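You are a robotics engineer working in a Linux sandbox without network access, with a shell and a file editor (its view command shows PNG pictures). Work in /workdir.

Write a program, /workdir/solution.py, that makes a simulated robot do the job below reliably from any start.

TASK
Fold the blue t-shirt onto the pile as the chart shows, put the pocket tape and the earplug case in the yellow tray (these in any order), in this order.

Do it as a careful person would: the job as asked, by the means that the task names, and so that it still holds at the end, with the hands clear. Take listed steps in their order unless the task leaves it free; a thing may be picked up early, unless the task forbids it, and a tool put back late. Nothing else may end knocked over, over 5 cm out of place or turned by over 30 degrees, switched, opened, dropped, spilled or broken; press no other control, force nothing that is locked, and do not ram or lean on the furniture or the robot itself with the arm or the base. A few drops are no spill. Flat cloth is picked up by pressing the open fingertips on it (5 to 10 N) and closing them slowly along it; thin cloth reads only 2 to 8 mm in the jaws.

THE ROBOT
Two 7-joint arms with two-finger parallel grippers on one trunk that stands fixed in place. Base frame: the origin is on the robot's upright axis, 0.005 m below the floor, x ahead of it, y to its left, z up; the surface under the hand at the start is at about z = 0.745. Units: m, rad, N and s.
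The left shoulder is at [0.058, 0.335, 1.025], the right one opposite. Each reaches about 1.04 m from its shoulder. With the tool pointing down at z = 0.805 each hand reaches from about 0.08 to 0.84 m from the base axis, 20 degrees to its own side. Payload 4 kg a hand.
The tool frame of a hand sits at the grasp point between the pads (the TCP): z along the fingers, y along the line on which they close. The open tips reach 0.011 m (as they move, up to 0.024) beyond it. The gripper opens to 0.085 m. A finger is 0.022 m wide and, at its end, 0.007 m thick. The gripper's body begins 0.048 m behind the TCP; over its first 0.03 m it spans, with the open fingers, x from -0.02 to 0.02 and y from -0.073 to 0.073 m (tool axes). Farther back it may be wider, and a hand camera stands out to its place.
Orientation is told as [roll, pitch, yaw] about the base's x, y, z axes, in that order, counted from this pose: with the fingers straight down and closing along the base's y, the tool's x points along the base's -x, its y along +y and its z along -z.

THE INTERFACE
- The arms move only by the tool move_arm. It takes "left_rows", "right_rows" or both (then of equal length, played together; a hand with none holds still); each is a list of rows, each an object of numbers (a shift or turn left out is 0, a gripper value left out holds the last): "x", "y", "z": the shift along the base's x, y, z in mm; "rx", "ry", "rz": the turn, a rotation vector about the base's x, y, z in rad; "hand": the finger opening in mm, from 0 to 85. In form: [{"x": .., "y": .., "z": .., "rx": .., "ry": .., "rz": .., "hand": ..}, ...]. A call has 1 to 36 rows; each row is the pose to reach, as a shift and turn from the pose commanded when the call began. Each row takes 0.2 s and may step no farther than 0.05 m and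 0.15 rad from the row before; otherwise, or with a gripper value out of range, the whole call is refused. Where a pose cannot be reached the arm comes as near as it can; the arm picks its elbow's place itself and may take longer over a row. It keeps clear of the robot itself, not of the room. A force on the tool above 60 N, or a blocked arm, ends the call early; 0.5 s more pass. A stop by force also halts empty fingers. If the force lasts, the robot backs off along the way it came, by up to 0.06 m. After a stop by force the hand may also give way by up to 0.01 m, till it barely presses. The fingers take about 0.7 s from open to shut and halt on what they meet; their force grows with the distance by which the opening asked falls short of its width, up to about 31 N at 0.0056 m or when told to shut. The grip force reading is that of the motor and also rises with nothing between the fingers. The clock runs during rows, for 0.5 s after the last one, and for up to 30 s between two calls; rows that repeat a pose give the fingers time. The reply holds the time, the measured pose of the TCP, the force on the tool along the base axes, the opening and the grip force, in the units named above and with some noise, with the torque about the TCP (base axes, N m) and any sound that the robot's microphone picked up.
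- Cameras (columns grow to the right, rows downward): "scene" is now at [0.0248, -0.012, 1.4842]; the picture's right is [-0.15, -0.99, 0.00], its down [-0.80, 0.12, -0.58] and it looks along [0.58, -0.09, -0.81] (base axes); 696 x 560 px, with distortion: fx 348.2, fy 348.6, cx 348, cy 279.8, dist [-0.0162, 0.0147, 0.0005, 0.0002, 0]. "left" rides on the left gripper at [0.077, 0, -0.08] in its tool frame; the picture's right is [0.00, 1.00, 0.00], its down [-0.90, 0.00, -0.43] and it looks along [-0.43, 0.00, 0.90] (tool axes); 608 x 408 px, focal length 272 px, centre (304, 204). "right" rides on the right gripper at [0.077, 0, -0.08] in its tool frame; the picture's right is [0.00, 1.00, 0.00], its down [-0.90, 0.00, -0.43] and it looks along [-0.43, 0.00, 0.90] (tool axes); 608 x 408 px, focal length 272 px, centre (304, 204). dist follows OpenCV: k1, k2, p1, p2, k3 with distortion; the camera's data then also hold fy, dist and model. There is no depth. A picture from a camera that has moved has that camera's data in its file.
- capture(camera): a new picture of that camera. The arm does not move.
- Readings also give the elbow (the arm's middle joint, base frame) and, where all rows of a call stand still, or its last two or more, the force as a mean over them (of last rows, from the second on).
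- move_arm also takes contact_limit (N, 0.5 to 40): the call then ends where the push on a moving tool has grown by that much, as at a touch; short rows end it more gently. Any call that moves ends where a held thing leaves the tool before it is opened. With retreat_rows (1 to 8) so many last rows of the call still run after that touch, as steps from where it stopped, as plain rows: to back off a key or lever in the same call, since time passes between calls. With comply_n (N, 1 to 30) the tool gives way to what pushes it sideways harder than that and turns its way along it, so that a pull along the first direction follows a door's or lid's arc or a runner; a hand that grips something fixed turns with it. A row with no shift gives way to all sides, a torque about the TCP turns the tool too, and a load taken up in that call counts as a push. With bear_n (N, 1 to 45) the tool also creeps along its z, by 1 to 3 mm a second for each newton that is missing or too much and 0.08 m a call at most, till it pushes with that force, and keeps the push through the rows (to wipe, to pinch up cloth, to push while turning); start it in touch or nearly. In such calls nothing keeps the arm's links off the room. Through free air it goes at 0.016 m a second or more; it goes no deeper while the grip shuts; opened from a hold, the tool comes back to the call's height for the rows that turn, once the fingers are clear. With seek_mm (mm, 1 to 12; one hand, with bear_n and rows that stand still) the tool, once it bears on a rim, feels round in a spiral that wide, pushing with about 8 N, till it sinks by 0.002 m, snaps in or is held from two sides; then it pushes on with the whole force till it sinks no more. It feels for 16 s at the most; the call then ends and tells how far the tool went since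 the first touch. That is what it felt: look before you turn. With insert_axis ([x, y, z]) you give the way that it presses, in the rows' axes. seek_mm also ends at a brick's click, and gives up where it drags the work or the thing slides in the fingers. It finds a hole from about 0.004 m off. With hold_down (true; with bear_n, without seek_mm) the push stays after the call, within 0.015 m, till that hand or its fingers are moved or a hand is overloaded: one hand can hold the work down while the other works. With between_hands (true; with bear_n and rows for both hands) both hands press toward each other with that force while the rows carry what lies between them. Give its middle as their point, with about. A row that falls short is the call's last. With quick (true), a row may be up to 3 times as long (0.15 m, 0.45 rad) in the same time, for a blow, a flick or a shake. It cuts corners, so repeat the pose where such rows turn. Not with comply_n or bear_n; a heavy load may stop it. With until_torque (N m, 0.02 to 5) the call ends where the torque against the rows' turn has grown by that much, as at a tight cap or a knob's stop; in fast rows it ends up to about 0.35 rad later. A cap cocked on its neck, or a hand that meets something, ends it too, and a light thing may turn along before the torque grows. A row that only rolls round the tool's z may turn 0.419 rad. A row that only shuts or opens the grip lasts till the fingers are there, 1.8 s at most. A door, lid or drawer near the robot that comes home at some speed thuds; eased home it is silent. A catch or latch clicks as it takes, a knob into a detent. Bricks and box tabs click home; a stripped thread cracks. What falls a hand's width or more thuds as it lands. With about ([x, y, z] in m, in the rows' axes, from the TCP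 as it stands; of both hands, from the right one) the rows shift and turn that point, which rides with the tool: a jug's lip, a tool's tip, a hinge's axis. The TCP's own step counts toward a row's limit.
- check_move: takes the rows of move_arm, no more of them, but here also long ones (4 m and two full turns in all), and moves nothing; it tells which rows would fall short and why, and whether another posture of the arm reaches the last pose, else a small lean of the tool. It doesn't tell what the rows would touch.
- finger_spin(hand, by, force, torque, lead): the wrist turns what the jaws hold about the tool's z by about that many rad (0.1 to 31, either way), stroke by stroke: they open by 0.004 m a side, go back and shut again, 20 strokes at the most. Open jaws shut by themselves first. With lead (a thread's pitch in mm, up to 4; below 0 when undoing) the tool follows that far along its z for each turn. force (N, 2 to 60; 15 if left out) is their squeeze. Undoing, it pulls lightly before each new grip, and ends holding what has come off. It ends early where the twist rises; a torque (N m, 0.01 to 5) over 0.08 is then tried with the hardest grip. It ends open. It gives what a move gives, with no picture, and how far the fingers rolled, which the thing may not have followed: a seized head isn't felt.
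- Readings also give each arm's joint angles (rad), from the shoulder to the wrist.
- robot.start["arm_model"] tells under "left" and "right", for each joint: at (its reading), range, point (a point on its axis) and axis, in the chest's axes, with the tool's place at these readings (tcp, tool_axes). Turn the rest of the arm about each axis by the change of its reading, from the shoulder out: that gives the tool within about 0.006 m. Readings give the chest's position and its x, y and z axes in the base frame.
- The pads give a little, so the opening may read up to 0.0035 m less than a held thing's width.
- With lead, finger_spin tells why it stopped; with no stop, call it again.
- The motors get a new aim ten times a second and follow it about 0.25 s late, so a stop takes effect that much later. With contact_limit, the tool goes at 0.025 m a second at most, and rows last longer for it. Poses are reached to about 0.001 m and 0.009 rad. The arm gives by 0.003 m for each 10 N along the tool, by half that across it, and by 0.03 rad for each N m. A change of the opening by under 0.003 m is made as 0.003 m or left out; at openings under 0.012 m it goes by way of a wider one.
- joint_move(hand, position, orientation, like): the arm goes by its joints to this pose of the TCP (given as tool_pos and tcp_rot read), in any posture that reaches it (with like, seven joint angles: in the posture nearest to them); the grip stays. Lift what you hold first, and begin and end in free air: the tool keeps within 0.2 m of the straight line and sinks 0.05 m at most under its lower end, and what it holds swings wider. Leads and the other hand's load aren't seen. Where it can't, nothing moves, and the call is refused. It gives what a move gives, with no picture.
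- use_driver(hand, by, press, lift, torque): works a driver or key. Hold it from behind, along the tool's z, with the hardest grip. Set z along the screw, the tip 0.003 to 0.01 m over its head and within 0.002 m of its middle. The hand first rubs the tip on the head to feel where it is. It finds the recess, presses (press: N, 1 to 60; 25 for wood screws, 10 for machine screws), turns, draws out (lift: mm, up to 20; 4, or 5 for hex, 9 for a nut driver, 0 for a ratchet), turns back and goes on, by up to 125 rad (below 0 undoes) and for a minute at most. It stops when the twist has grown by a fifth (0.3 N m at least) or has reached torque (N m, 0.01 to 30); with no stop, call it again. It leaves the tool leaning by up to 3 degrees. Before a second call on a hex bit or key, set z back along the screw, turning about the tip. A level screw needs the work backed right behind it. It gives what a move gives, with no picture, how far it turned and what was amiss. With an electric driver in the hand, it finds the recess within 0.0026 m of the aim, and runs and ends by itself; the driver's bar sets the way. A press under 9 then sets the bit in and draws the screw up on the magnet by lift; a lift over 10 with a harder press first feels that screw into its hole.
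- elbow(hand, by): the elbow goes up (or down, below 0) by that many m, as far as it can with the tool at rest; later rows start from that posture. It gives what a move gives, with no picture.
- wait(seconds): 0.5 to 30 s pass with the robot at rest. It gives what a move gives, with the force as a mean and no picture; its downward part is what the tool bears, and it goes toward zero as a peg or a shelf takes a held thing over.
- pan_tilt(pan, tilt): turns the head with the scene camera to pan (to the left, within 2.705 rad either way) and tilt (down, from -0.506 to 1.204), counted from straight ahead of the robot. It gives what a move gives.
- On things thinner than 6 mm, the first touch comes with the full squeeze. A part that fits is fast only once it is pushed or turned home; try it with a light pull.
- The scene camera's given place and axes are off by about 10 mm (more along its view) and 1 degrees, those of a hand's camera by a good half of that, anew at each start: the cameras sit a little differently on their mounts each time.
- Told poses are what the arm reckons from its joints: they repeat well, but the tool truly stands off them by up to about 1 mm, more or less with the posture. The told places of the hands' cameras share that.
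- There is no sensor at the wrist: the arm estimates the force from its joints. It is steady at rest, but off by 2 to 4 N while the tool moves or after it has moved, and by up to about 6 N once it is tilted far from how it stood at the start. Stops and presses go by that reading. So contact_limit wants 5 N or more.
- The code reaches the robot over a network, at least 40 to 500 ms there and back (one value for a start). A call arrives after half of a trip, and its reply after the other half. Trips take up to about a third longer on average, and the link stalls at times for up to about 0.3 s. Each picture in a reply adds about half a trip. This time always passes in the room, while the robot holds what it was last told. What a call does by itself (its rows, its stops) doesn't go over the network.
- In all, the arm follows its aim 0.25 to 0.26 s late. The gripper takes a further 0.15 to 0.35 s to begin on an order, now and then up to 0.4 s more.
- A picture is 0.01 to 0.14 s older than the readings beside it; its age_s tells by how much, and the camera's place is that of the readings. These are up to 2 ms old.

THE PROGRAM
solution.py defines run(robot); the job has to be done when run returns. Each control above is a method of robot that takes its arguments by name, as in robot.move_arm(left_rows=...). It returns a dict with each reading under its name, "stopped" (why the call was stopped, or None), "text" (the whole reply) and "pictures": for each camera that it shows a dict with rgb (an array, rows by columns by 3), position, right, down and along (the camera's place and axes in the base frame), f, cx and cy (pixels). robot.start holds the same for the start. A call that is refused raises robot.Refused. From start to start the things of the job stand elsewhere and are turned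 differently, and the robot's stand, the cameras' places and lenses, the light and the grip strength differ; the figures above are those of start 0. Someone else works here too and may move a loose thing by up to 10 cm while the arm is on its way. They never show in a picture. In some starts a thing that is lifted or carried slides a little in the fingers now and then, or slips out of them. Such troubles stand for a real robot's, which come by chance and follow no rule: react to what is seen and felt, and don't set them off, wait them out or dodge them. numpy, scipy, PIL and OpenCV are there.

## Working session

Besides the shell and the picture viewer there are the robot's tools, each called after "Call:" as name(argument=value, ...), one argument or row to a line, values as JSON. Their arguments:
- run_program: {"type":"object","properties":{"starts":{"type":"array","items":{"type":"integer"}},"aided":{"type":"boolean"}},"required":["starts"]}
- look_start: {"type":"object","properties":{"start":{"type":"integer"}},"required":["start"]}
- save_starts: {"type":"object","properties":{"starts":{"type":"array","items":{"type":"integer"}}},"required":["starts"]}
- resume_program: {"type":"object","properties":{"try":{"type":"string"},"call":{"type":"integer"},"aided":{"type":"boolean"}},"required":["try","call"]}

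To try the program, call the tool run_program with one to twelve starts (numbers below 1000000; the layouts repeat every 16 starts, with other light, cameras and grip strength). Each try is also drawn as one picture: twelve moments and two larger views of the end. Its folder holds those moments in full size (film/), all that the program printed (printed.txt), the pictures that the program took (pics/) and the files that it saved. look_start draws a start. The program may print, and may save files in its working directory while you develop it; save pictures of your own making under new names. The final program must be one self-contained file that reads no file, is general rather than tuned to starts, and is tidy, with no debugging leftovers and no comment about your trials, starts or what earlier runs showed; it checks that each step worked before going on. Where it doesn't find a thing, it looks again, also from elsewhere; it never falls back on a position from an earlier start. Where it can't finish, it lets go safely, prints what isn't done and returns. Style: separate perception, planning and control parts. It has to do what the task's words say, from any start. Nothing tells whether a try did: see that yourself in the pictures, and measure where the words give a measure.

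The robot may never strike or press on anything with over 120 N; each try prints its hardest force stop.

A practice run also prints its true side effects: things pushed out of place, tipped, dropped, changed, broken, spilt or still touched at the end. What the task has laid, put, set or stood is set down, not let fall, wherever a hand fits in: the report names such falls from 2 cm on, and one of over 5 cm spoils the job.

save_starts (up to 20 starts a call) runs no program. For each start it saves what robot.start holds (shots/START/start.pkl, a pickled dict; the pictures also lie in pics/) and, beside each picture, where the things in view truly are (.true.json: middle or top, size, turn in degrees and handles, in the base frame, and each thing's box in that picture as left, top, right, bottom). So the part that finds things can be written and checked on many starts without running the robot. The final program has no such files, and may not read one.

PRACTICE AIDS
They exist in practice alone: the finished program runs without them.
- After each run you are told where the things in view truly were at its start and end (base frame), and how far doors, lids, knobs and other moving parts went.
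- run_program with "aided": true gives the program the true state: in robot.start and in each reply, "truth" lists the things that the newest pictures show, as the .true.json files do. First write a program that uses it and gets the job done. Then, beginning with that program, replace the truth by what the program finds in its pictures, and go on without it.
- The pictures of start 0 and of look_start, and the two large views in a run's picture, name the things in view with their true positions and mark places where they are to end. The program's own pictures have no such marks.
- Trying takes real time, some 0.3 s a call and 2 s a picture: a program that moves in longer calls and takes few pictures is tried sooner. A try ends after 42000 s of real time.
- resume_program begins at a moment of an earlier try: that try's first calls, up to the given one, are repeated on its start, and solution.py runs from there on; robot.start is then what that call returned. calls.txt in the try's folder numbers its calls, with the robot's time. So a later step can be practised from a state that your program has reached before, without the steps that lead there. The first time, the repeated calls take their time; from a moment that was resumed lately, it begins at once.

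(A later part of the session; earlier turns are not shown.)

```bash
cd /workdir && cat src/c_planning.py
```

```text
# ======================================================================================
# Planning: grips, paths and free places, from geometry alone
# ======================================================================================

OPEN = 0.085
TIP_BEYOND_TCP = 0.024
FINGER_WIDTH, FINGER_THICKNESS = 0.022, 0.007
PLY = 0.004
LEAST_GRIP = {1: 0.0007, 2: 0.0017, 4: 0.0067}  # width of the shut jaws, by the plies in them
EDGE_GAP = 0.008
MOST_LEAN = 1.0


def tip_shortening(opening):
    """The fingers swing, so open tips reach less far than shut ones."""
    return float(np.interp(opening, [0.0, 0.02, 0.04, 0.06, 0.075, OPEN], [0.0, 0.0006, 0.0025, 0.006, 0.0097, 0.013]))


@dataclass(frozen=True)
class Pose:
    """A hand by the point between its shut fingertips and the bearing of its camera side.

    The fingers close across the heading. They point down, swung toward the heading by
    `lean` and to the left of it by `tilt`."""
    tip: np.ndarray
    heading: float
    opening: float = OPEN
    lean: float = 0.0
    tilt: float = 0.0

    def axes(self):
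        swing = Rotation.from_euler("ZXY", [self.heading, self.tilt, -self.lean])
        return swing.as_matrix() @ np.diag([1.0, -1.0, -1.0])

    def moved(self, by=(0.0, 0.0), up=0.0, **changes):
        return replace(self, tip=self.tip + at_height(by, up), **changes)

    def blend(self, other, share):
        def mix(name):
            return getattr(self, name) + (getattr(other, name) - getattr(self, name)) * share
        return Pose(mix("tip"), mix("heading"), other.opening, mix("lean"), mix("tilt"))


class Reach:
    """What one arm can reach: its wrist stays between two spheres about the shoulder."""

    def __init__(self, model, chest):
        joints = np.array(model["point"]) + chest
        self.shoulder = at_height(joints[0], joints[1][2])
        self.upper_arm, self.forearm = np.linalg.norm(joints[[3, 5]] - joints[[1, 3]], axis=1)
        self.hand_length = np.linalg.norm(model["tcp"] + chest - joints[5]) + TIP_BEYOND_TCP
        self.longest = self.upper_arm + self.forearm - 0.018
        self.shortest = np.linalg.norm(vec(self.upper_arm, 0) + self.forearm * toward(model["range"][3][1])) + 0.022

    def bearing_of(self, point):
        return bearing(point[:2] - self.shoulder[:2])

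    def span(self, tip, axes):
        """From the shoulder to the wrist."""
        return tip - axes[:, 2] * self.hand_length - self.shoulder

    def holds(self, tip, axes):
        return self.shortest <= np.linalg.norm(self.span(tip, axes)) <= self.longest

    def leaning(self, pose):
        """The pose with the least lean that is within reach, or None."""
        poses = (replace(pose, lean=lean) for lean in sorted(np.arange(-0.3, MOST_LEAN, 0.02), key=abs))
        return next((p for p in poses if self.holds(p.tip, p.axes())), None)

    def tool_frame(self, pose):
        """TCP and axes of a pose; the fingers swing in or out as far as the reach demands."""
        axes = pose.axes()
        hinge = unit(np.cross(axes[:, 2], pose.tip - self.shoulder))
        nudge = turn(hinge * 0.004 * np.sign(np.linalg.norm(self.span(pose.tip, axes)) - self.shortest))
        for _ in range(300):
            if self.holds(pose.tip, axes):
                break
            axes = nudge @ axes
        return pose.tip - axes[:, 2] * TIP_BEYOND_TCP, axes

    def resting(self, pose, height):
        """The pose raised or lowered so that its lowest fingertip corner is at this height."""
        x, y, z = np.abs(self.tool_frame(pose)[1][2])
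        below = x * FINGER_WIDTH / 2 + y * (pose.opening / 2 + FINGER_THICKNESS) - z * tip_shortening(pose.opening)
        return replace(pose, tip=at_height(pose.tip, height + below))

    def posture(self, pose, swivel):
        """Joint angles for a pose, with the elbow swung outward from straight up by `swivel`."""
        side, axes = -np.sign(self.shoulder[1]), self.tool_frame(pose)[1]
        span = self.span(pose.tip, axes)
        cosine = (span @ span - self.upper_arm ** 2 - self.forearm ** 2) / (2 * self.upper_arm * self.forearm)
        bend = np.arccos(np.clip(cosine, -1, 1))
        hinge = turn(unit(span) * side * swivel) @ unit(np.cross(UP, span))
        upper = turn(-hinge * bearing(vec(self.upper_arm, 0) + self.forearm * toward(bend))) @ unit(span)
        shoulder = np.column_stack([np.cross(hinge, upper), hinge, upper])
        wrist = (turn(hinge * bend) @ shoulder).T @ axes @ turn(UP * np.pi)
        first, last = Rotation.from_matrix([shoulder, wrist]).as_euler("ZYZ")
        return vec(*first, bend, *last) * vec(side, 1, -side, 1, -side, 1, -side)

    def rest_pose(self):
        """Out of the way and out of the scene camera's sight."""
        return Pose(at_height(self.shoulder[:2] + vec(0.33, 0.2 * np.sign(self.shoulder[1])), NOMINAL_GROUND + 0.3), 0.0)

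    def heading_along(self, point, direction):
        """Of the two headings along a line, the one that faces away from the shoulder."""
        return self.bearing_of(point) + wrap(bearing(direction) - self.bearing_of(point), np.pi)


def viewing_pose(camera, lean):
    """The pose that puts the hand camera here; leaning, it sees all round what is below it."""
    pose = Pose(np.zeros(3), 0.0, lean=lean)
    return replace(pose, tip=camera + pose.axes() @ (UP * TIP_BEYOND_TCP - CAMERA_IN_TOOL))


@dataclass(frozen=True)
class Edge:
    """An edge of the shirt that both hands take. Directions are told along and across the shirt."""
    name: str
    outward: tuple
    corners: dict
    plies: int
    depth: float
    lean_cost: float
    crossed_arms: bool = False


NEAR_SIDE = Edge("near side", (0, -1), {"left": (0.27, -1), "right": (-1, -1)}, plies=1, depth=0.026, lean_cost=3)
FAR_SIDE = Edge("far side", (0, 1), {"left": (0.27, 1), "right": (-1, 1)}, plies=1, depth=0.028, lean_cost=3)
HEM = Edge("hem", (-1, 0), {"left": (-1, -1), "right": (-1, 1)}, plies=2, depth=0.03, lean_cost=12, crossed_arms=True)
SHOULDERS = Edge("shoulders", (1, 0), {"left": (0.7, 1), "right": (0.7, -1)}, plies=4, depth=0.104, lean_cost=12)


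@dataclass(frozen=True)
class Fold:
    """How an edge is carried over: the roundness of its arch, the station on it at which the
    shirt is drawn along, and the plies that lie under each hand at the end."""
    edge: Edge
    roundness: float
    drawn_at: int
    landing_plies: dict


NEAR_FOLD = Fold(NEAR_SIDE, roundness=1.45, drawn_at=2, landing_plies={"left": 2, "right": 2})
FAR_FOLD = Fold(FAR_SIDE, roundness=1.45, drawn_at=2, landing_plies={"left": 3, "right": 2})
HEM_FOLD = Fold(HEM, roundness=1.25, drawn_at=0, landing_plies={"left": 4, "right": 4})
SAG = 0.009  # what the near fold loses because its edge hangs slack while it is drawn
HEM_SETBACK = 0.064  # behind the shoulders: the hem creeps forward when the shirt is turned over


@dataclass(frozen=True)
class Bite:
    """A grip on the cloth's edge next to a corner.

    One finger stands on the cloth at `anchor`; the other comes from beyond the edge, from
    the side `outward`, and turns a strip of width `depth` up between the pads."""
    corner: np.ndarray
    corner_points: np.ndarray
    outward: np.ndarray
    depth: float
    plies: int
    anchor: np.ndarray = None

    def fitted(self, outline, within=0.07):
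        """This bite placed on an outline, or None if the corner is not there."""
        corner, sideways = corner_near(outline, self.corner, self.corner_points, within), left_of(self.outward)
        if corner is None:
            return None
        near = outline[np.linalg.norm(outline - corner, axis=1) < within]
        out, side = (near - corner) @ self.outward, (near - corner) @ sideways
        stretch = FINGER_WIDTH + 0.007 * self.plies
        span = np.clip(side[out > -self.depth], -stretch, stretch)
        middle = (span.min() + span.max()) / 2
        edge = out[np.abs(side - middle) < 0.012].max()
        return replace(self, corner=corner, anchor=corner + sideways * middle + self.outward * (edge - self.depth))

    def tilt(self, heading, opening):
        """The tilt at which the outer finger touches the table while the inner one stands on the cloth."""
        slope = (0.002 + 0.002 * self.plies) / (max(opening, 0.02) + FINGER_THICKNESS)
        return np.sign(left_of(toward(heading)) @ -self.outward) * slope

    def run_in(self):
        """How far the outer finger has to slide under the edge before the inner one is over its place."""
        return max(0.0, self.depth + EDGE_GAP - OPEN)

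    def open_pose(self, reach, ground):
        """The open hand just over the edge, the inner finger raised for a run-in; None if that is out of reach."""
        opening = min(OPEN, self.depth + EDGE_GAP)
        middle = self.anchor + self.outward * (opening / 2 + self.run_in())
        heading = reach.heading_along(middle, left_of(self.outward))
        tilt = self.tilt(heading, opening) * (RAISE if self.run_in() else 1)
        pose = reach.leaning(Pose(at_height(middle, ground + self.plies * PLY), heading, opening, tilt=tilt))
        if pose is None:
            return None
        to_heel = toward(heading) * np.clip(0.025 * pose.lean, -0.009, 0.009)
        return reach.resting(pose.moved(to_heel), ground + 0.002)

    def closing_path(self, start):
        """Shuts the hand slowly; the inner finger stays where it stands and the outer one on the table."""
        path = []
        if self.run_in():
            path = [start.moved(-self.outward * self.run_in() * share) for share in (1 / 3, 2 / 3, 1)]
            tilt = self.tilt(start.heading, OPEN)
            start = path[-1].moved(up=-abs(start.tilt - tilt) * (OPEN / 2 + FINGER_THICKNESS), tilt=tilt)
            path += [start] * 2
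        gaps = [*np.arange(start.opening, 0.012, -0.006)[1:], 0.0, 0.0]
        return path + [start.moved(-self.outward * (start.opening - max(gap, self.plies * PLY)) / 2, opening=gap,
                                   tilt=self.tilt(start.heading, gap)) for gap in gaps]

    def fills(self, width):
        """Whether shut jaws of this width hold all the plies."""
        return width > LEAST_GRIP[self.plies]


def choose_bite(reach, shirt, edge, hand, ground):
    """A bite as square to the edge as the reach allows: turned round the corner, the hand can lean."""
    corner_points = unit(shirt.point(*edge.corners[hand]))
    corner, options = farthest(shirt.outline, corner_points), []
    spare_reach = toward(reach.bearing_of(corner)) * 0.015
    for swing in np.radians(np.arange(-55, 56, 5)):
        outward = toward(bearing(shirt.point(*edge.outward)) + swing)
        if outward @ corner_points > 0.55:
            bite = Bite(corner, corner_points, outward, edge.depth, edge.plies).fitted(shirt.outline)
            pose = bite and bite.open_pose(reach, ground)
            if pose:
                at_limit = replace(bite, anchor=bite.anchor + spare_reach).open_pose(reach, ground) is None
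                options.append(((at_limit, swing ** 2 + edge.lean_cost * pose.lean ** 2), bite))
    if not options:
        raise Unfinished(f"a corner of the {edge.name} is out of reach")
    return min(options, key=lambda option: option[0])[1]


def way_into_reach(reach, shirt):
    """How far the shirt has to go to the right for the right hand to take it by the near shoulder."""
    ahead, aside = farthest(shirt.outline, shirt.point(*SHOULDERS.corners["right"])) - reach.shoulder[:2]
    return aside - np.sqrt(max(0.0, RR ** 2 - ahead ** 2))


def crease_of(shirt, edge, remaining):
    """Where, counted toward an edge, the crease lies that leaves so much of the shirt."""
    return remaining - shirt.edge(-edge.outward[0], -edge.outward[1])


def hands_needed(shirt, edge, remaining):
    """The hands whose corners of an edge still lie beyond its crease."""
    crease = crease_of(shirt, edge, remaining)
    corners = {hand: farthest(shirt.outline, shirt.point(*edge.corners[hand])) for hand in HANDS}
    hands = [hand for hand in HANDS if corners[hand] @ shirt.point(*edge.outward) > crease + 0.04]
    same_corner = np.linalg.norm(corners["left"] - corners["right"]) < 0.15
    return hands[-1:] if same_corner else hands


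def mirrored(vector, normal):
    return vector - 2 * (vector @ normal) * normal


def arch(angle, roundness):
    """A point on an arch of unit size, between a gable (roundness 1) and a half circle (2)."""
    c, s = np.cos(angle), abs(np.sin(angle))
    return vec(c, s) / (abs(c) ** roundness + s ** roundness) ** (1 / roundness)


def fold_path(reach, start, normal, crease, height, roundness):
    """Carries a gripped edge over the crease; the hand turns and leans as the edge does on its way."""
    half = (crease - start.tip[:2] @ normal) * normal
    edge = toward(start.heading)
    path = [start.moved(up=0.022)]
    for share in np.linspace(0, 1, 17)[1:]:
        back, high = arch(np.pi * share, roundness)
        rise = high * (np.linalg.norm(half) - 0.004) + share * (height - start.tip[2])
        turned = turn(at_height(-left_of(normal), 0) * np.pi * share) @ at_height(edge, 0)
        path.append(start.moved(half * (1 - back), rise, heading=start.heading + wrap(bearing(turned) - start.heading),
                                lean=min(MOST_LEAN, start.lean + np.arcsin(turned[2])), tilt=start.tilt * (1 - share)))
    return path[:-1] + [reach.resting(path[-1], height)]


def landing_corrections(planned, wanted, normal):
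    """Shifts that bring carried corners to where they are wanted, without stretching the edge between them."""
    errors = {hand: wanted[hand] - planned[hand] for hand in planned}
    across = np.mean(list(errors.values()), axis=0) @ left_of(normal) * left_of(normal)
    return {hand: error @ normal * normal + across for hand, error in errors.items()}


def smoothing_path(reach, start, outward, bite, height):
    """Lets go, and strokes the strip that stood between the pads flat with the inner finger."""
    opened = start.moved(outward * 0.005, opening=bite.plies * PLY + 0.012)
    low = reach.resting(replace(opened, tilt=0.0), height)
    return [replace(start, opening=opened.opening), opened, low.moved(outward * 0.008),
            low.moved(outward * (bite.depth + 0.004)), low.moved(outward * (bite.depth + 0.008), 0.012),
            low.moved(outward * (bite.depth + 0.008), 0.05)]


def turn_over_path(start, bundle, pile, pile_top):
    """Lifts the folded shirt by its open end, turns it and lays it print up on the pile.

    The crease is hung in front of the pile and drawn over its edge, so that it cannot curl under."""
    crease, ground = bundle.bottom_middle(), start.tip[2]
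    length, across = (start.tip[:2] - crease) @ np.column_stack([bundle.up, bundle.right])
    landing = pile.bottom_middle() + pile.up * ((pile.length - bundle.length) / 2 + 0.003)
    swing = wrap(bearing(-pile.up) - bearing(bundle.up))
    hanging = pile_top + length
    stations = [(crease, 0.8 * length, ground + 0.4 * length, 0.0),
                (crease, 0.5 * length, ground + 0.85 * length, 0.1),
                (crease, 0.2 * length, hanging + 0.03, 0.4),
                (landing, 0.05, hanging + 0.03, 1.0),
                (landing, 0.05, hanging - 0.03, 1.0)]
    for angle in np.linspace(np.pi / 2, 0, 9):
        laid, high = arch(angle, 1.6)
        stations.append((landing, -laid * (length - 0.035 * high), pile_top + 0.022 + high * (length - 0.055), 1.0))
    path = []
    for foot, along, height, share in stations:
        up = toward(bearing(bundle.up) + swing * share)
        path.append(replace(start, tip=at_height(foot + up * along - left_of(up) * across, height),
                            heading=start.heading + swing * share, tilt=0.0))
    return path


def patting_path(reach, pile, pile_top):
    """The open fingertips pat the shirt where it is thickest: over the sleeves and at the crease."""
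    path = []
    for spot in ((0.04, 0.0), (0.0, -0.05), (0.0, 0.05), (-0.05, 0.06), (-0.05, -0.06), (-0.15, -0.07), (-0.15, 0.07)):
        pose = Pose(at_height(pile.middle() + pile.point(*spot), pile_top), bearing(pile.up))
        pat = reach.resting(pose, pile_top + 3.5 * PLY)
        path += [pat.moved(up=0.04), pat, pat.moved(up=0.04)]
    return path


def plan_push(reach, pile, home, ground):
    """One stretch of the pile's way home: the hand's poses, and where the pile's middle will be.

    Two fingertips push its foot on a line through its middle, so that it turns only with the hand."""
    way = home.middle() - pile.middle()
    inward, depth = max((pile.right, pile.width), (pile.up, pile.length), key=lambda side: side[0] @ way)
    slant = np.clip(wrap(bearing(way) - bearing(inward)), -0.5, 0.5)
    direction = toward(bearing(inward) + slant)
    distance = np.clip(way @ direction, 0.001, 0.19)
    swing = np.clip(wrap(bearing(home.up) - bearing(pile.up)), -0.7 * distance, 0.7 * distance)
    aside = -depth / 2 * np.tan(slant) - 0.014 * swing / distance

    def pose(share, gap):
        heading = bearing(inward) + swing * share
        spot = pile.middle() + direction * distance * share
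        spot += left_of(toward(heading)) * aside - toward(heading) * (depth / 2 + gap)
        return reach.resting(Pose(at_height(spot, ground), heading, 0.08, lean=0.22), ground + 0.003)
    return [pose(0, 0.04), pose(0, 0.008), pose(1, 0.008), pose(1, 0.04)], pile.middle() + direction * distance


def gap_between(first, second):
    """The least distance between two convex footprints; below zero if they overlap."""
    edges = np.vstack([np.roll(shape, 1, axis=0) - shape for shape in (first, second)])
    normals = np.array([left_of(unit(edge)) for edge in edges]).T
    a, b = first @ normals, second @ normals
    return max((a.min(axis=0) - b.max(axis=0)).max(), (b.min(axis=0) - a.max(axis=0)).max())


def finger_room(box, closing):
    """The footprint of the open fingers round a small thing."""
    return Box(box.middle, closing, np.ptp(box.corners() @ closing) + 0.055, 0.028).corners()


def choose_closing(box, obstacles):
    """The line to close on: across the thing's width, unless the other way is clearly freer."""
    def room(closing):
        return min([0.012] + [gap_between(finger_room(box, closing), o) for o in obstacles])
    across = left_of(box.along)
    return box.along if room(box.along) > room(across) + 0.002 else across


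def tray_grip(reach, tray, route, ground):
    """The hand astride the tray's left wall, leaning enough to reach all along the route."""
    heading = reach.heading_along(tray.middle, tray.along)
    wall = tray.middle + left_of(toward(heading)) * (TRAY.width - TRAY_WALL) / 2 - toward(heading) * 0.04
    grip = Pose(at_height(wall, ground + 0.012), heading, 0.028)
    poses = [reach.leaning(grip.moved(place - tray.middle)) for place in [tray.middle] + route]
    if not all(poses):
        raise Unfinished("the tray is out of reach")
    return reach.resting(replace(grip, lean=max(pose.lean for pose in poses)), ground + 0.01)


def sliding_route(box, target, table, obstacles):
    """The way to slide a thing, straight or with one bend, that keeps best clear of the others."""
    back = max(table.from_front(box.middle), table.from_front(target))
    routes = [[target]] + [[table.point(back, left), target] for left in np.arange(0.1, 0.3, 0.01)]

    def room(route):
        shapes = [box.corners() + place - box.middle for place in [box.middle] + route]
        return min([0.025] + [gap_between(hull(a, b), o) for a, b in zip(shapes, shapes[1:]) for o in obstacles])
    return max(routes, key=room)


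def parking_place(box, closing, table, from_front, obstacles):
    """A free spot for a small thing on a line across the table, as near its left edge as can be."""
    along = table.away if abs(box.along @ closing) > 0.7 else table.left
    spots = [replace(box, middle=table.point(from_front, left), along=along) for left in np.arange(0.04, 0.13, 0.003)]

    def room(spot):
        shape = hull(spot.corners(), finger_room(spot, table.away))
        return min([0.008] + [gap_between(shape, o) for o in obstacles])
    return max(spots, key=room)
```

```bash
cd /workdir && cat src/d_control.py
```

```text
# ======================================================================================
# Control: moving the hands, touching and looking
# ======================================================================================

POINTING_DOWN = np.diag([-1.0, 1.0, -1.0])
ROWS_PER_CALL = 36
SWIVEL, WIDE_SWIVEL = 0.6, 1.4
CLEAR_HEIGHT = NOMINAL_GROUND + 0.105


class Arms:
    """Drives the robot through poses and keeps its latest readings."""

    def __init__(self, robot):
        self.robot = robot
        self.reading = start = robot.start
        self.reach = {h: Reach(start["arm_model"][h], vec(*start["chest position"])) for h in HANDS}
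        self.mount = {h: find_mount(start["pictures"][h]) for h in HANDS}
        self.pose = {h: Pose(self.tip(h), bearing(self.frame(h)[1][:, 0])) for h in HANDS}

    def frame(self, hand):
        axes = Rotation.from_euler("xyz", self.reading[hand + "_tcp_rot"]).as_matrix() @ POINTING_DOWN
        return vec(*self.reading[hand + "_tool_pos"]), axes

    def tip(self, hand):
        tcp, axes = self.frame(hand)
        return tcp + axes[:, 2] * TIP_BEYOND_TCP

    def width(self, hand):
        return self.reading[hand + "_width"]

    def view(self, camera):
        return View(self.robot.capture(camera=camera)["pictures"][camera], self.mount.get(camera))

    def turn_head(self, pan):
        self.reading = self.robot.pan_tilt(pan=pan, tilt=0.95)

    def swing_to(self, hand, pose, swivel=SWIVEL):
        """Goes by the joints to a pose in free air; tells whether there was a way."""
        reach = self.reach[hand]
        tcp, axes = reach.tool_frame(pose)
        angles = Rotation.from_matrix(axes @ POINTING_DOWN).as_euler("xyz")
        try:
            self.reading = self.robot.joint_move(hand=hand, position=tcp.tolist(), orientation=angles.tolist(),
                                                 like=reach.posture(pose, swivel).tolist())
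        except self.robot.Refused:
            return False
        self.pose[hand] = replace(pose, tip=self.tip(hand), opening=self.pose[hand].opening)
        return not self.reading["stopped"]

    def posture_error(self, hand, swivel):
        wanted = self.reach[hand].posture(self.pose[hand], swivel)
        return np.abs(wanted - self.reading[hand + "_joint angles"]).max()

    def play(self, rows, **options):
        """Runs rows of poses till a call stops or falls short; gives the rows that are left."""
        while rows:
            part, hands = rows[:ROWS_PER_CALL], list(rows[0])
            shifts = {hand + "_rows": [self.row(hand, poses[hand]) for poses in part] for hand in hands}
            self.reading = self.robot.move_arm(**shifts, **options)
            misses = [max(np.linalg.norm(poses[h].tip - self.tip(h)) for h in hands) for poses in part]
            arrived = not self.reading["stopped"] and misses[-1] < (0.03 if "bear_n" in options else 0.012)
            reached = len(part) - 1 - (0 if arrived else int(np.argmin(misses[::-1])))
            self.pose.update({hand: replace(part[reached][hand], tip=self.tip(hand)) for hand in hands})
            if not arrived:
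                return rows[reached:]
            rows = rows[ROWS_PER_CALL:]
        return []

    def follow(self, paths, step=0.045, **options):
        """Moves hands together through their poses; tells whether they got to the end."""
        return not self.play(self.subdivided(paths, step), **options)

    def move(self, paths, step=0.045, **options):
        """Moves hands to the end of their paths, even if one loses what it holds on the way."""
        rows = self.subdivided(paths, step)
        for _ in range(3):
            rows = self.play(rows, **options)
            if not rows:
                return
            if "left the tool" not in (self.reading["stopped"] or ""):
                break
        raise Unfinished(f"a move fell short ({self.reading['stopped'] or 'out of reach'})")

    def subdivided(self, paths, step):
        """The paths cut into rows that neither step nor turn too far."""
        rows, last = [], {hand: self.pose[hand] for hand in paths}
        for goals in zip(*paths.values()):
            goals = {hand: self.unwound(hand, last[hand], goal) for hand, goal in zip(paths, goals)}
            count = 1
            while True:
                part = [{h: last[h].blend(goals[h], k / count) for h in paths} for k in range(count + 1)]
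                stride = max(self.stride(h, [poses[h] for poses in part], step) for h in paths)
                if stride <= 1:
                    break
                count = max(count + 1, int(count * stride))
            rows, last = rows + part[1:], goals
        return rows

    def unwound(self, hand, last, goal):
        """The goal with its heading counted on from the last one, not passing the wrist's stop."""
        swing = wrap(goal.heading - last.heading)
        if abs(swing) > 1.2:
            before, after = (self.reach[hand].bearing_of(pose.tip) for pose in (last, goal))
            swing = after + wrap(goal.heading - after) - before - wrap(last.heading - before)
        return replace(goal, heading=last.heading + swing)

    def stride(self, hand, poses, step):
        frames = [self.reach[hand].tool_frame(pose) for pose in poses]
        return max(max(np.linalg.norm(b[0] - a[0]) / step, np.linalg.norm(turn_between(a[1], b[1])) / 0.125)
                   for a, b in zip(frames, frames[1:]))

    def row(self, hand, pose):
        (tcp, axes), (goal, goal_axes) = self.frame(hand), self.reach[hand].tool_frame(pose)
        values = [*(goal - tcp) * 1000, *turn_between(axes, goal_axes), pose.opening * 1000]
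        return dict(zip(("x", "y", "z", "rx", "ry", "rz", "hand"), map(float, values)))

    def travel(self, goals, swivel=SWIVEL):
        """Takes empty hands to their goals, over all that is on the table and with the elbows outward."""
        def raised(pose):
            return pose.moved(up=max(0.0, CLEAR_HEIGHT - pose.tip[2]))
        arrived = self.follow({h: [raised(self.pose[h]), raised(goal)] for h, goal in goals.items()})
        astray = [h for h in goals if not arrived or self.posture_error(h, swivel) > 0.6]
        for _ in range(2):
            astray = [h for h in astray if not self.swing_to(h, raised(goals[h]), swivel)]
        for hand in astray:
            if not arrived or self.posture_error(hand, swivel) > 1.5:
                self.start_afresh(hand, raised(goals[hand]), swivel)
        if not arrived or any(goal.tip[2] < CLEAR_HEIGHT for goal in goals.values()):
            self.move({hand: [raised(goal), goal] for hand, goal in goals.items()})

    def start_afresh(self, hand, goal, swivel):
        """Unwinds a twisted arm at its rest pose and comes from there."""
        rest = self.reach[hand].rest_pose()
        self.follow({hand: [rest]})
        self.swing_to(hand, rest)
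        self.follow({hand: [goal]})
        self.swing_to(hand, goal, swivel)

    def rest(self, *hands):
        self.travel({hand: self.reach[hand].rest_pose() for hand in hands})

    def feel_down(self, hand, spot, height):
        """The height of the surface at a spot, felt with the shut fingertips near the height expected."""
        start = Pose(at_height(spot, height + 0.04), 0.0, 0.0)
        self.travel({hand: start})
        if self.follow({hand: [start.moved(up=-0.085)]}, step=0.004, contact_limit=6):
            raise Unfinished("there is no surface where one was seen")
        return self.tip(hand)[2]

    def press(self, hands, force):
        """Bears down with the fingertips till what is under them gives no more."""
        for _ in range(4):
            before = {hand: self.pose[hand] for hand in hands}
            self.move({hand: [pose] * 3 for hand, pose in before.items()}, bear_n=force)
            if all(pose.tip[2] - self.tip(hand)[2] < 0.0035 for hand, pose in before.items()):
                return

    def drag(self, hand, spot, height, shift, opening, force):
        """Slides cloth along by pressing two fingertips on it."""
        reach = self.reach[hand]
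        pose = Pose(at_height(spot, height), reach.heading_along(spot, shift), opening)
        self.travel({hand: reach.resting(pose, height + 0.002)})
        self.press([hand], force)
        self.move({hand: [self.pose[hand].moved(shift)]}, step=0.018, bear_n=force)

    def squeeze(self, hands):
        """Shuts the fingers anew till they grip hard: on soft cloth they may halt early."""
        for eased in (0.0035, 0.0065, 0.0035):
            weak = [hand for hand in hands if self.reading[hand + "_grip_force"] < 15]
            if weak:
                self.follow({h: [replace(self.pose[h], opening=gap) for gap in (eased, 0.0)] for h in weak})

    def set_opening(self, hand, opening):
        self.follow({hand: [replace(self.pose[hand], opening=opening)] * 2})

    def let_go(self, ground):
        """Lowers what the hands hold till it rests, and opens them."""
        hands = [h for h in HANDS if self.reading[h + "_grip_force"] > 3 and self.width(h) > LEAST_GRIP[1]]
        if hands:
            lowered = {h: [self.reach[h].resting(self.pose[h], ground + 0.005)] for h in hands}
            self.follow(lowered, step=0.01, contact_limit=6)
        for hand in hands:
            self.set_opening(hand, min(OPEN, self.width(hand) + 0.025))
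```

```bash
cd /workdir && cat src/e_scene.py; cat dev/h_x.py
```

```text
# ======================================================================================
# Looking about: where to hold the cameras, and what is known of the table
# ======================================================================================

PILE_GUESS = 0.04


class Scene:
    """The latest knowledge of the table and of the things on it."""

    def __init__(self, arms):
        self.arms = arms
        self.ground = NOMINAL_GROUND
        self.table = self.shirt = self.pile = self.pile_top = self.pile_print = None
        self.boxes = {}

    def look(self, height, lean, **places):
        """Views from the named hands, each with its camera this high over its place."""
        self.arms.travel({h: viewing_pose(at_height(xy, self.ground + height), lean) for h, xy in places.items()})
        return [self.arms.view(hand) for hand in places]

    def wide_views(self):
        """Views of the table from one place after another."""
        for hand in HANDS:
            yield from self.look(0.48, 0.4, **{hand: self.arms.reach[hand].shoulder[:2] + vec(0.45, -0.1)})
        self.arms.rest(*HANDS)
        for pan in (0.3, -0.6, -0.15):
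            self.arms.turn_head(pan)
            yield self.arms.view("scene")

    def search(self, name, find, views=()):
        """What `find` makes of the first view that shows it; after the given views it takes new ones."""
        for view in chain(views, self.wide_views()):
            found = find(view)
            if found is not None:
                return found
        raise Unfinished(f"the {name} is not to be seen")

    def survey(self):
        """Finds the shirt, the table, the pile and the small things, and feels the two heights."""
        arms = self.arms
        for hand in HANDS:
            arms.swing_to(hand, arms.reach[hand].rest_pose())
        overview = arms.view("scene")
        rough = self.search("spread shirt", lambda view: find_flat_shirt(view, self.ground), [overview])
        if rough.up[1] < 0.7:
            raise Unfinished("the shirt does not lie with its collar to the left")
        self.feel_ground(rough)
        views = self.measure_table_and_shirt(rough)

        self.pile_top = self.ground + PILE_GUESS
        middle = self.search("pile", lambda view: find_pile_middle(view, self.pile_top, self.shirt), views[1:])
        pile = self.measure_pile(middle)
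        self.pile_top = arms.feel_down("right", pile.middle() - pile.up * 0.06, self.pile_top + 0.01)
        self.measure_pile(pile.middle())
        arms.rest("right")
        for thing in (TAPE, CASE, TRAY):
            self.locate(thing, [views[0], overview])

    def feel_ground(self, rough):
        """Touches the bare table between its front edge and the shirt's body."""
        for height, along in ((0.4, 0.2), (0.47, 0.1), (0.33, 0.25)):
            view, = self.look(height, 0.2, right=rough.point(rough.bottom + along, rough.sides[0] - 0.075))
            edge = find_front_edge(view, self.ground, rough)
            if edge is not None:
                self.ground = self.arms.feel_down("right", edge + rough.right * 0.06, self.ground)
                return
        raise Unfinished("the table's edge is not to be seen")

    def measure_table_and_shirt(self, rough):
        """Measures both from four views; gives the two that were taken over the front edge."""
        middle = rough.middle()
        ends = {"left": middle + rough.up * 0.24, "right": middle - rough.up * 0.22}
        for height, back in ((0.46, 0.3), (0.5, 0.36), (0.42, 0.25)):
            near = self.look(height, 0.3, **{h: ends[h] - vec(back, 0) for h in HANDS})
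            far = self.look(0.44, 0.75, **{h: ends[h] - vec(0.04, 0) for h in HANDS})
            self.shirt = Garment(self.cloth_outline(near + far, self.ground + PLY, middle))
            self.table = find_table(*near, self.ground, self.shirt)
            if self.table:
                return near
        raise Unfinished("the table's corner is not to be seen")

    def cloth_outline(self, views, height, inside, radius=0.6, cell=0.002):
        """The outline of the cloth at or nearest to a point."""
        outlines = [o for o in find_outlines(views, is_blue, height, inside, radius, cell) if area(o) > 0.002]
        if not outlines:
            raise Unfinished("there is no cloth where it should lie")
        return min(outlines, key=lambda outline: distance_to(outline, inside))

    def measure_shirt(self, middle, plies):
        """Measures the shirt from above, and also from farther out if it reaches out of sight."""
        up, height, views = self.shirt.up, self.ground + plies * PLY * 0.7, []
        for lean in (0.3, 0.7):
            views += self.look(0.46, lean, left=middle + up * 0.2, right=middle - up * 0.2 - vec(0.04, 0))
            self.shirt = Garment(self.cloth_outline(views, height, middle), up)
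            if in_sight(views, self.shirt.outline + vec(0.01, 0), height):
                break
        return self.shirt

    def measure_pile(self, middle, plies=0):
        """The outline and the print of the pile, with so many plies of the shirt on it."""
        views = self.look(0.5, 0.4, right=middle - vec(0.05, 0))
        outline = self.cloth_outline(views, self.pile_top + (plies - 2) * PLY, middle, 0.35, 0.0015)
        self.pile = Garment(outline, self.pile.up if self.pile else self.table.away)
        self.pile_print = find_print(views[0], self.pile, self.pile_top + 1.5 * plies * PLY)
        return self.pile

    def close_outline(self, hand, place, plies):
        """The cloth's outline round a place, as the hand that hovers there sees it."""
        return self.cloth_outline([self.arms.view(hand)], self.ground + plies * PLY * 0.7, place, 0.12, 0.0007)

    def refit(self, hand, bite):
        return bite.fitted(self.close_outline(hand, (bite.anchor + bite.corner) / 2, bite.plies), 0.05)

    def locate(self, thing, views=()):
        """Looks at a thing from above, and searches for it if it is not where it was."""
        def find_roughly(view):
            return find_thing(view, thing, self.ground, self.table.point(0.35, 0.3), 0.45, tolerance=0.6)
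        for tolerance in (0.25, 0.25, 0.6, 0.6):
            guess = self.boxes.pop(thing, None) or self.search(thing.name, find_roughly, views)
            view, = self.look(0.3, 0.2, left=guess.middle)
            box, views = find_thing(view, thing, self.ground, guess.middle, 0.25, tolerance), ()
            if box:
                self.boxes[thing] = box
                if np.linalg.norm(box.middle - guess.middle) < 0.05:
                    return box
        raise Unfinished(f"the {thing.name} is not to be seen")

    def footprints(self, without):
        return [box.corners() for thing, box in self.boxes.items() if thing != without]

    def lane(self):
        """From how far to how far behind the front edge the folded shirt is to lie."""
        front = max(0.015, 0.355 - self.table.point(0, 0.7)[0])
        return front, front + self.pile.width

def variant(job,spy,k):
    global RAISE,RR
    RAISE,RR=((2.5,0.64),(3.2,0.62))[k%2]; spy.say('VARIANT',RAISE)
    mv=Arms.move
    def move(self,paths,step=0.045,**o):
        if spy.tag=='s6' and 'bear_n' in o and len(next(iter(paths.values())))>10:
            mv(self,{h:p[:3] for h,p in paths.items()},step,**o)
            spy.tag='f6run'; film(job,spy,('left','right')); spy.tag='s6'
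            paths={h:p[3:] for h,p in paths.items()}
        return mv(self,paths,step,**o)
    Arms.move=move
```

```bash
cd /workdir && cat src/f_job.py
```

```text
# ======================================================================================
# The job: each step looks, plans, acts and checks
# ======================================================================================

class TrayWork:
    """Handles the tray and the two small things, with the left hand."""

    def __init__(self, arms, scene):
        self.arms, self.scene, self.reach = arms, scene, arms.reach["left"]
        self.tray_home = None

    def make_room(self):
        """Sets the tray and the small things behind the lane in which the shirt is folded."""
        scene, table = self.scene, self.scene.table
        behind = scene.lane()[1] + 0.065
        self.slide_tray(table.point(behind + 0.15, 0.085), [hull(scene.shirt.outline)])
        for thing in sorted((TAPE, CASE), key=lambda t: -table.from_front(scene.boxes[t].middle)):
            self.park(thing, behind)

    def park(self, thing, from_front):
        scene, table = self.scene, self.scene.table
        for _ in range(5):
            closing = self.pick_up(thing)
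            spot = parking_place(scene.boxes[thing], closing, table, from_front, scene.footprints(thing))
            self.put_down(thing, spot.middle, table.away, 0.0)
            if np.linalg.norm(scene.locate(thing).middle - spot.middle) < 0.015:
                return
        raise Unfinished(f"the {thing.name} could not be set aside")

    def fill_tray(self):
        """Brings the tray back to its place and lays the two things in it, one at each end."""
        scene = self.scene
        self.arms.rest("right")
        if self.tray_home is not None:
            scene.locate(TAPE)
            scene.locate(CASE)
            self.slide_tray(self.tray_home)
        for _ in range(8):
            tray = scene.locate(TRAY)
            thing = next((t for t in (TAPE, CASE) if not lies_in_tray(scene.locate(t), tray)), None)
            if thing is None:
                return
            along = tray.along * np.sign(tray.along @ scene.table.away)
            self.pick_up(thing)
            self.put_down(thing, tray.middle + along * (0.034 if thing == CASE else -0.034), left_of(along), TRAY_FLOOR)
        raise Unfinished(f"the {thing.name} does not come to lie in the tray")

    def pick_up(self, thing):
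        """Grips a thing where it lies; gives the line along which the fingers closed."""
        arms, scene = self.arms, self.scene
        for _ in range(5):
            box = scene.locate(thing)
            closing = choose_closing(box, scene.footprints(thing))
            size = np.ptp(box.corners() @ closing)
            grip = Pose(at_height(box.middle, scene.ground + 0.005 - tip_shortening(size)),
                        self.reach.heading_along(box.middle, left_of(closing)), min(OPEN, size + 0.02))
            arms.travel({"left": grip.moved(up=0.05, opening=OPEN)})
            close = find_thing(arms.view("left"), thing, scene.ground, box.middle, 0.1, tolerance=0.6)
            if not close or np.linalg.norm(close.middle - box.middle) > 0.008:
                continue
            grip = grip.moved(closing * ((close.middle - box.middle) @ closing))
            if arms.follow({"left": [grip.moved(up=0.04), grip]}, step=0.005, contact_limit=8):
                arms.set_opening("left", size - 0.012)
                if arms.width("left") > size - 0.009:
                    return closing
                arms.set_opening("left", grip.opening)
        raise Unfinished(f"the {thing.name} could not be gripped")

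    def put_down(self, thing, place, closing, floor):
        """Carries the held thing low to a place and sets it down; if that is blocked, back where it was."""
        arms = self.arms
        start, opening = arms.pose["left"], arms.width("left") + 0.014
        end = replace(start, tip=at_height(place, start.tip[2] + floor),
                      heading=self.reach.heading_along(place, left_of(closing)))
        carried = start.tip[2] + TRAY.height + 0.009
        for goal in (end, start):
            path = [replace(pose, tip=at_height(pose.tip, carried)) for pose in (arms.pose["left"], goal)]
            if not arms.follow({"left": path}, step=0.03):
                break
            arms.follow({"left": [goal.moved(up=-0.002)]}, step=0.004, contact_limit=6)
            if arms.tip("left")[2] < goal.tip[2] + 0.014:
                break
        arms.set_opening("left", opening)
        self.scene.boxes[thing] = replace(self.scene.boxes[thing], middle=arms.tip("left")[:2])

    def slide_tray(self, target, cloth=()):
        """Slides the tray by its wall to a place, round the other things."""
        arms, scene = self.arms, self.scene
        for _ in range(6):
            tray = scene.locate(TRAY)
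            if np.linalg.norm(tray.middle - target) < 0.012:
                return
            route = sliding_route(tray, target, scene.table, [*scene.footprints(TRAY), *cloth])
            grip = tray_grip(self.reach, tray, route, scene.ground)
            arms.travel({"left": grip.moved(up=0.03)})
            if not arms.follow({"left": [grip]}, step=0.005, contact_limit=8):
                continue
            arms.set_opening("left", 0.0)
            if TRAY_WALL / 3 < arms.width("left") < TRAY_WALL * 2:
                if self.tray_home is None:
                    self.tray_home = tray.middle
                held = arms.pose["left"]
                path = [held.moved(place - tray.middle, 0.002) for place in [tray.middle] + route]
                arms.follow({"left": path + [held.moved(target - tray.middle)]}, step=0.02)
                scene.boxes[TRAY] = replace(tray, middle=tray.middle + (arms.tip("left") - held.tip)[:2])
            arms.set_opening("left", grip.opening)
        raise Unfinished("the tray could not be moved")


class ShirtWork:
    """Folds the shirt as the chart shows and turns it over onto the pile, with both hands."""

    def __init__(self, arms, scene):
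        self.arms, self.scene = arms, scene
        self.pile_home = None

    def fold_near_side(self):
        """The near side goes in; on the way the shirt is drawn toward the robot, into the lane."""
        scene, flat = self.scene, self.scene.shirt
        remaining = flat.sides[1] - (flat.neck() + flat.sides.mean()) / 2 + scene.pile.width / 2 - SAG

        def prepare():
            shirt = scene.shirt
            ends = np.array([shirt.point(along, shirt.sides[1] - remaining) for along in (shirt.bottom, shirt.top)])
            return scene.table.from_front(ends).min() - scene.lane()[0]
        self.fold(NEAR_FOLD, remaining, prepare)

    def fold_far_side(self):
        def prepare():
            self.slide_shirt(margin=0.135, leftmost=0.29, plies=1)
            return 0.0
        self.fold(FAR_FOLD, self.scene.pile.width + 0.006, prepare)

    def fold_hem_up(self):
        """The shirt goes left for the left hand to reach its hem, then right for the right one to reach its collar."""
        scene, strip = self.scene, self.scene.shirt

        def prepare():
            self.slide_shirt(margin=0.003, leftmost=0.39, plies=2)
            return way_into_reach(self.arms.reach["right"], scene.shirt)
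        self.fold(HEM_FOLD, strip.top - (strip.bottom + strip.shoulders() - HEM_SETBACK) / 2, prepare)

    def fold(self, fold, remaining, prepare):
        """Folds an edge in till so much of the shirt remains; a corner left behind is fetched again.

        `prepare` brings the edge within reach and tells how far to draw the shirt by it."""
        scene, edge = self.scene, fold.edge
        for _ in range(5):
            hands = hands_needed(scene.shirt, edge, remaining)
            if not hands:
                if abs(scene.shirt.edge(*edge.outward) - crease_of(scene.shirt, edge, remaining)) > 0.04:
                    break
                return
            draw = max(0.0, prepare()) if len(hands) == 2 else 0.0
            shirt = scene.shirt
            normal, crease = shirt.point(*edge.outward), crease_of(shirt, edge, remaining) + draw
            self.carry_over(fold, hands, normal, crease, normal * draw)
            middle = shirt.middle() + normal * (crease - remaining / 2 - shirt.middle() @ normal)
            scene.measure_shirt(middle, 2 * edge.plies)
        raise Unfinished(f"the {edge.name} could not be folded")

    def carry_over(self, fold, hands, normal, crease, draw):
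        """One try at taking an edge, drawing the shirt by it and laying it beyond the crease."""
        arms = self.arms
        bites, starts = self.pinch(fold.edge, hands)
        if not bites:
            return
        heights = {h: self.scene.ground + fold.landing_plies[h] * PLY for h in hands}
        paths = {h: fold_path(arms.reach[h], starts[h].moved(draw), normal, crease, heights[h] + PLY, fold.roundness)
                 for h in hands}
        if not self.lift(bites, starts, {h: paths[h][fold.drawn_at] for h in hands}, draw):
            return
        paths = {h: path[fold.drawn_at + 1:] for h, path in paths.items()}
        if fold.edge is HEM:
            arms.move({h: path[:-2] for h, path in paths.items()}, step=0.04)
            shifts = self.aim_hem({h: mirrored(bites[h].corner + draw, normal) + 2 * crease * normal for h in hands})
            paths = {h: [pose.moved(shifts[h]) for pose in path[-2:]] for h, path in paths.items()}
        arms.move(paths, step=0.04)
        self.release(bites, {h: mirrored(bites[h].outward, normal) for h in hands}, heights)

    def aim_hem(self, planned):
        """Looks at the shoulders past the carried hem; tells how far each of its corners has to shift."""
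        shirt, wanted = self.scene.shirt, dict(planned)
        for hand, corner in planned.items():
            expected = corner + shirt.up * HEM_SETBACK
            outline = self.scene.close_outline(hand, corner, 2)
            shoulder = corner_near(outline, expected, shirt.point(0.7, HEM.corners[hand][1]), 0.05)
            if shoulder is not None:
                wanted[hand] = corner + shoulder - expected
        return landing_corrections(planned, wanted, shirt.up)

    def pinch(self, edge, hands):
        """Takes the corners of an edge; gives the bites and the poses in which they shut, or nothing."""
        arms, scene = self.arms, self.scene
        wanted = {h: choose_bite(arms.reach[h], scene.shirt, edge, h, scene.ground) for h in hands}
        above = {h: wanted[h].open_pose(arms.reach[h], scene.ground).moved(up=0.06, opening=OPEN) for h in hands}
        if edge.crossed_arms and len(hands) == 2:
            arms.travel({"right": above["right"]}, WIDE_SWIVEL)
            arms.travel({"left": above["left"]})
        else:
            arms.travel(above)
        held, starts = {}, {}
        for deeper in (0.0, 0.008, 0.016):
            depth = min(edge.depth + deeper, SHOULDERS.depth)
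            bites = {h: scene.refit(h, replace(wanted[h], depth=depth)) for h in hands if h not in held}
            poses = {h: bite and bite.open_pose(arms.reach[h], scene.ground) for h, bite in bites.items()}
            if not all(poses.values()):
                break
            starts.update(self.scoop(bites, poses))
            missed = {h: bite for h, bite in bites.items() if not bite.fills(arms.width(h))}
            held.update({h: bite for h, bite in bites.items() if h not in missed})
            if not missed:
                return held, starts
            self.lay_back(missed, starts)
            arms.move({h: [above[h]] for h in missed})
        if held:
            self.lay_back(held, starts)
        return None, None

    def scoop(self, bites, poses):
        """Presses the open fingertips down, shuts them along the table and lifts a little."""
        arms = self.arms
        arms.move({h: [pose.moved(up=up) for up in (0.04, 0.02, 0.01, 0.0)] for h, pose in poses.items()})
        arms.press(bites, 7)
        arms.move({h: bite.closing_path(arms.pose[h]) for h, bite in bites.items()}, bear_n=7)
        shut = {hand: arms.pose[hand] for hand in bites}
        arms.squeeze(bites)
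        arms.follow({h: [pose.moved(up=0.015)] for h, pose in shut.items()}, step=0.008)
        arms.squeeze(bites)
        return shut

    def lift(self, bites, starts, goals, draw):
        """Raises the gripped edge and draws the shirt along; if a corner slips, lays it back and tells so."""
        arms = self.arms
        arrived = arms.follow({h: [goal.moved(-draw), goal] for h, goal in goals.items()}, step=0.035)
        if arrived and all(bite.fills(arms.width(h) * 1.4) for h, bite in bites.items()):
            return True
        hand = next(iter(bites))
        share = np.clip((arms.tip(hand) - starts[hand].tip)[:2] @ draw / (draw @ draw + 1e-9), 0, 1)
        self.lay_back(bites, {h: start.moved(draw * share) for h, start in starts.items()})
        return False

    def lay_back(self, bites, starts):
        self.arms.move({h: [starts[h].moved(up=bite.plies * PLY)] for h, bite in bites.items()}, step=0.02)
        self.release(bites, {h: bite.outward for h, bite in bites.items()},
                     {h: self.scene.ground + bite.plies * PLY for h, bite in bites.items()})

    def release(self, bites, directions, heights):
        arms = self.arms
        arms.move({h: smoothing_path(arms.reach[h], arms.pose[h], directions[h], bite, heights[h])
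                   for h, bite in bites.items()}, step=0.02)

    def slide_shirt(self, margin, leftmost, plies):
        """Draws the shirt left by its collar till that is at y = `leftmost`, or `margin` from the table's end."""
        scene, table = self.scene, self.scene.table
        for tolerance in (0.015, 0.02, 0.03, 0.04):
            shirt = scene.shirt
            distance = min(table.from_left(shirt.collar()) - margin, leftmost - shirt.collar()[1])
            if distance < tolerance:
                return
            spot = shirt.point(shirt.top - 0.045, (shirt.neck() + centroid(shirt.outline) @ shirt.right) / 2)
            self.arms.drag("left", spot, scene.ground + PLY, table.left * distance, 0.06, force=6)
            scene.measure_shirt(shirt.middle() + table.left * distance, plies)
        raise Unfinished("the shirt does not slide")

    def draw_pile_near(self):
        """Slides the pile next to the folded shirt, where both hands reach it."""
        scene, table = self.scene, self.scene.table
        self.arms.rest("left")
        self.pile_home = pile = scene.measure_pile(scene.pile.middle())
        beside, front = table.from_left(scene.shirt.outline).max() + 0.045, max(0.01, scene.lane()[0] - 0.025)
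        for tolerance in (0.025, 0.025, 0.035, 0.05):
            shift = table.left * (table.from_left(pile.outline).min() - beside)
            shift -= table.away * (table.from_front(pile.outline).min() - front)
            if np.linalg.norm(shift) < tolerance:
                return
            self.arms.drag("right", pile.middle() + unit(shift) * 0.07, scene.pile_top + 0.002, shift, OPEN, force=8)
            pile = scene.measure_pile(pile.middle() + shift)
        raise Unfinished("the pile does not slide")

    def turn_onto_pile(self):
        """Lifts the shirt by its shoulders, lays it print up on the pile and strokes the shoulders flat."""
        arms, scene, pile = self.arms, self.scene, self.scene.pile
        outward = {"left": unit(pile.point(1, -0.12)), "right": unit(pile.point(1, 0.12))}
        for _ in range(3):
            bites, starts = self.pinch(SHOULDERS, HANDS)
            if bites:
                paths = {h: turn_over_path(starts[h], scene.shirt, pile, scene.pile_top) for h in HANDS}
                if self.lift(bites, starts, {h: paths[h][0] for h in HANDS}, np.zeros(2)):
                    arms.move({h: paths[h][1:] for h in HANDS}, step=0.035)
                    self.release(bites, outward, dict.fromkeys(HANDS, scene.pile_top + 5 * PLY))
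                    self.pat_flat()
                    return self.check_stack()
            scene.measure_shirt(scene.shirt.middle(), 4)
        raise Unfinished("the folded shirt could not be lifted")

    def pat_flat(self):
        start, *pats = patting_path(self.arms.reach["right"], self.scene.pile, self.scene.pile_top)
        self.arms.rest("left")
        self.arms.travel({"right": start})
        self.arms.follow({"right": pats}, step=0.012)

    def check_stack(self):
        """The shirt has to add next to nothing to the pile's outline and to show its print where the pile did."""
        scene = self.scene
        pile, pile_print = scene.pile, scene.pile_print
        if overhang(scene.measure_pile(pile.middle(), 4), pile) > 0.025:
            raise Unfinished("the shirt does not lie square on the pile")
        if pile_print is not None:
            if scene.pile_print is None or np.linalg.norm(scene.pile_print - pile_print) > 0.035:
                raise Unfinished("the shirt does not show its print as the pile does")

    def push_pile_back(self):
        """Pushes the pile to where it stood, stretch by stretch, looking at it after each."""
        arms, scene, home = self.arms, self.scene, self.pile_home
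        if home is None:
            return
        arms.rest("left")
        middle = scene.pile.middle()
        for tolerance in (0.02,) * 5 + (0.03, 0.04, 0.04):
            pile = scene.measure_pile(middle, 4)
            if np.linalg.norm(home.middle() - pile.middle()) < tolerance and pile.up @ home.up > np.cos(0.4):
                return
            (start, *push), pushed = plan_push(arms.reach["right"], pile, home, scene.ground)
            arms.travel({"right": start.moved(up=0.08)})
            if arms.follow({"right": [start]}, step=0.005, contact_limit=8):
                arms.follow({"right": push}, step=0.018)
                middle = pushed
        raise Unfinished("the pile is not back in its place")


def attempt(aim, steps, arms, scene):
    """Runs steps in turn; if one fails, sets down what is held and says what is not done."""
    try:
        for step in steps:
            step()
        return True
    except (Unfinished, arms.robot.Refused) as trouble:
        print(f"Not done: {aim}: {trouble}.")
        arms.let_go(scene.ground)
        return False


def run(robot):
    arms = Arms(robot)
    scene = Scene(arms)
    tray, shirt = TrayWork(arms, scene), ShirtWork(arms, scene)
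    folding = [tray.make_room, shirt.fold_near_side, shirt.fold_far_side, shirt.fold_hem_up,
               shirt.draw_pile_near, shirt.turn_onto_pile]
    if attempt("folding the shirt and filling the tray", [scene.survey], arms, scene):
        attempt("folding the shirt onto the pile", folding, arms, scene)
        attempt("putting the pile back", [shirt.push_pile_back], arms, scene)
        attempt("putting the tape and the case in the tray", [tray.fill_tray], arms, scene)
    attempt("taking the hands clear", [lambda: arms.rest(*HANDS)], arms, scene)
```

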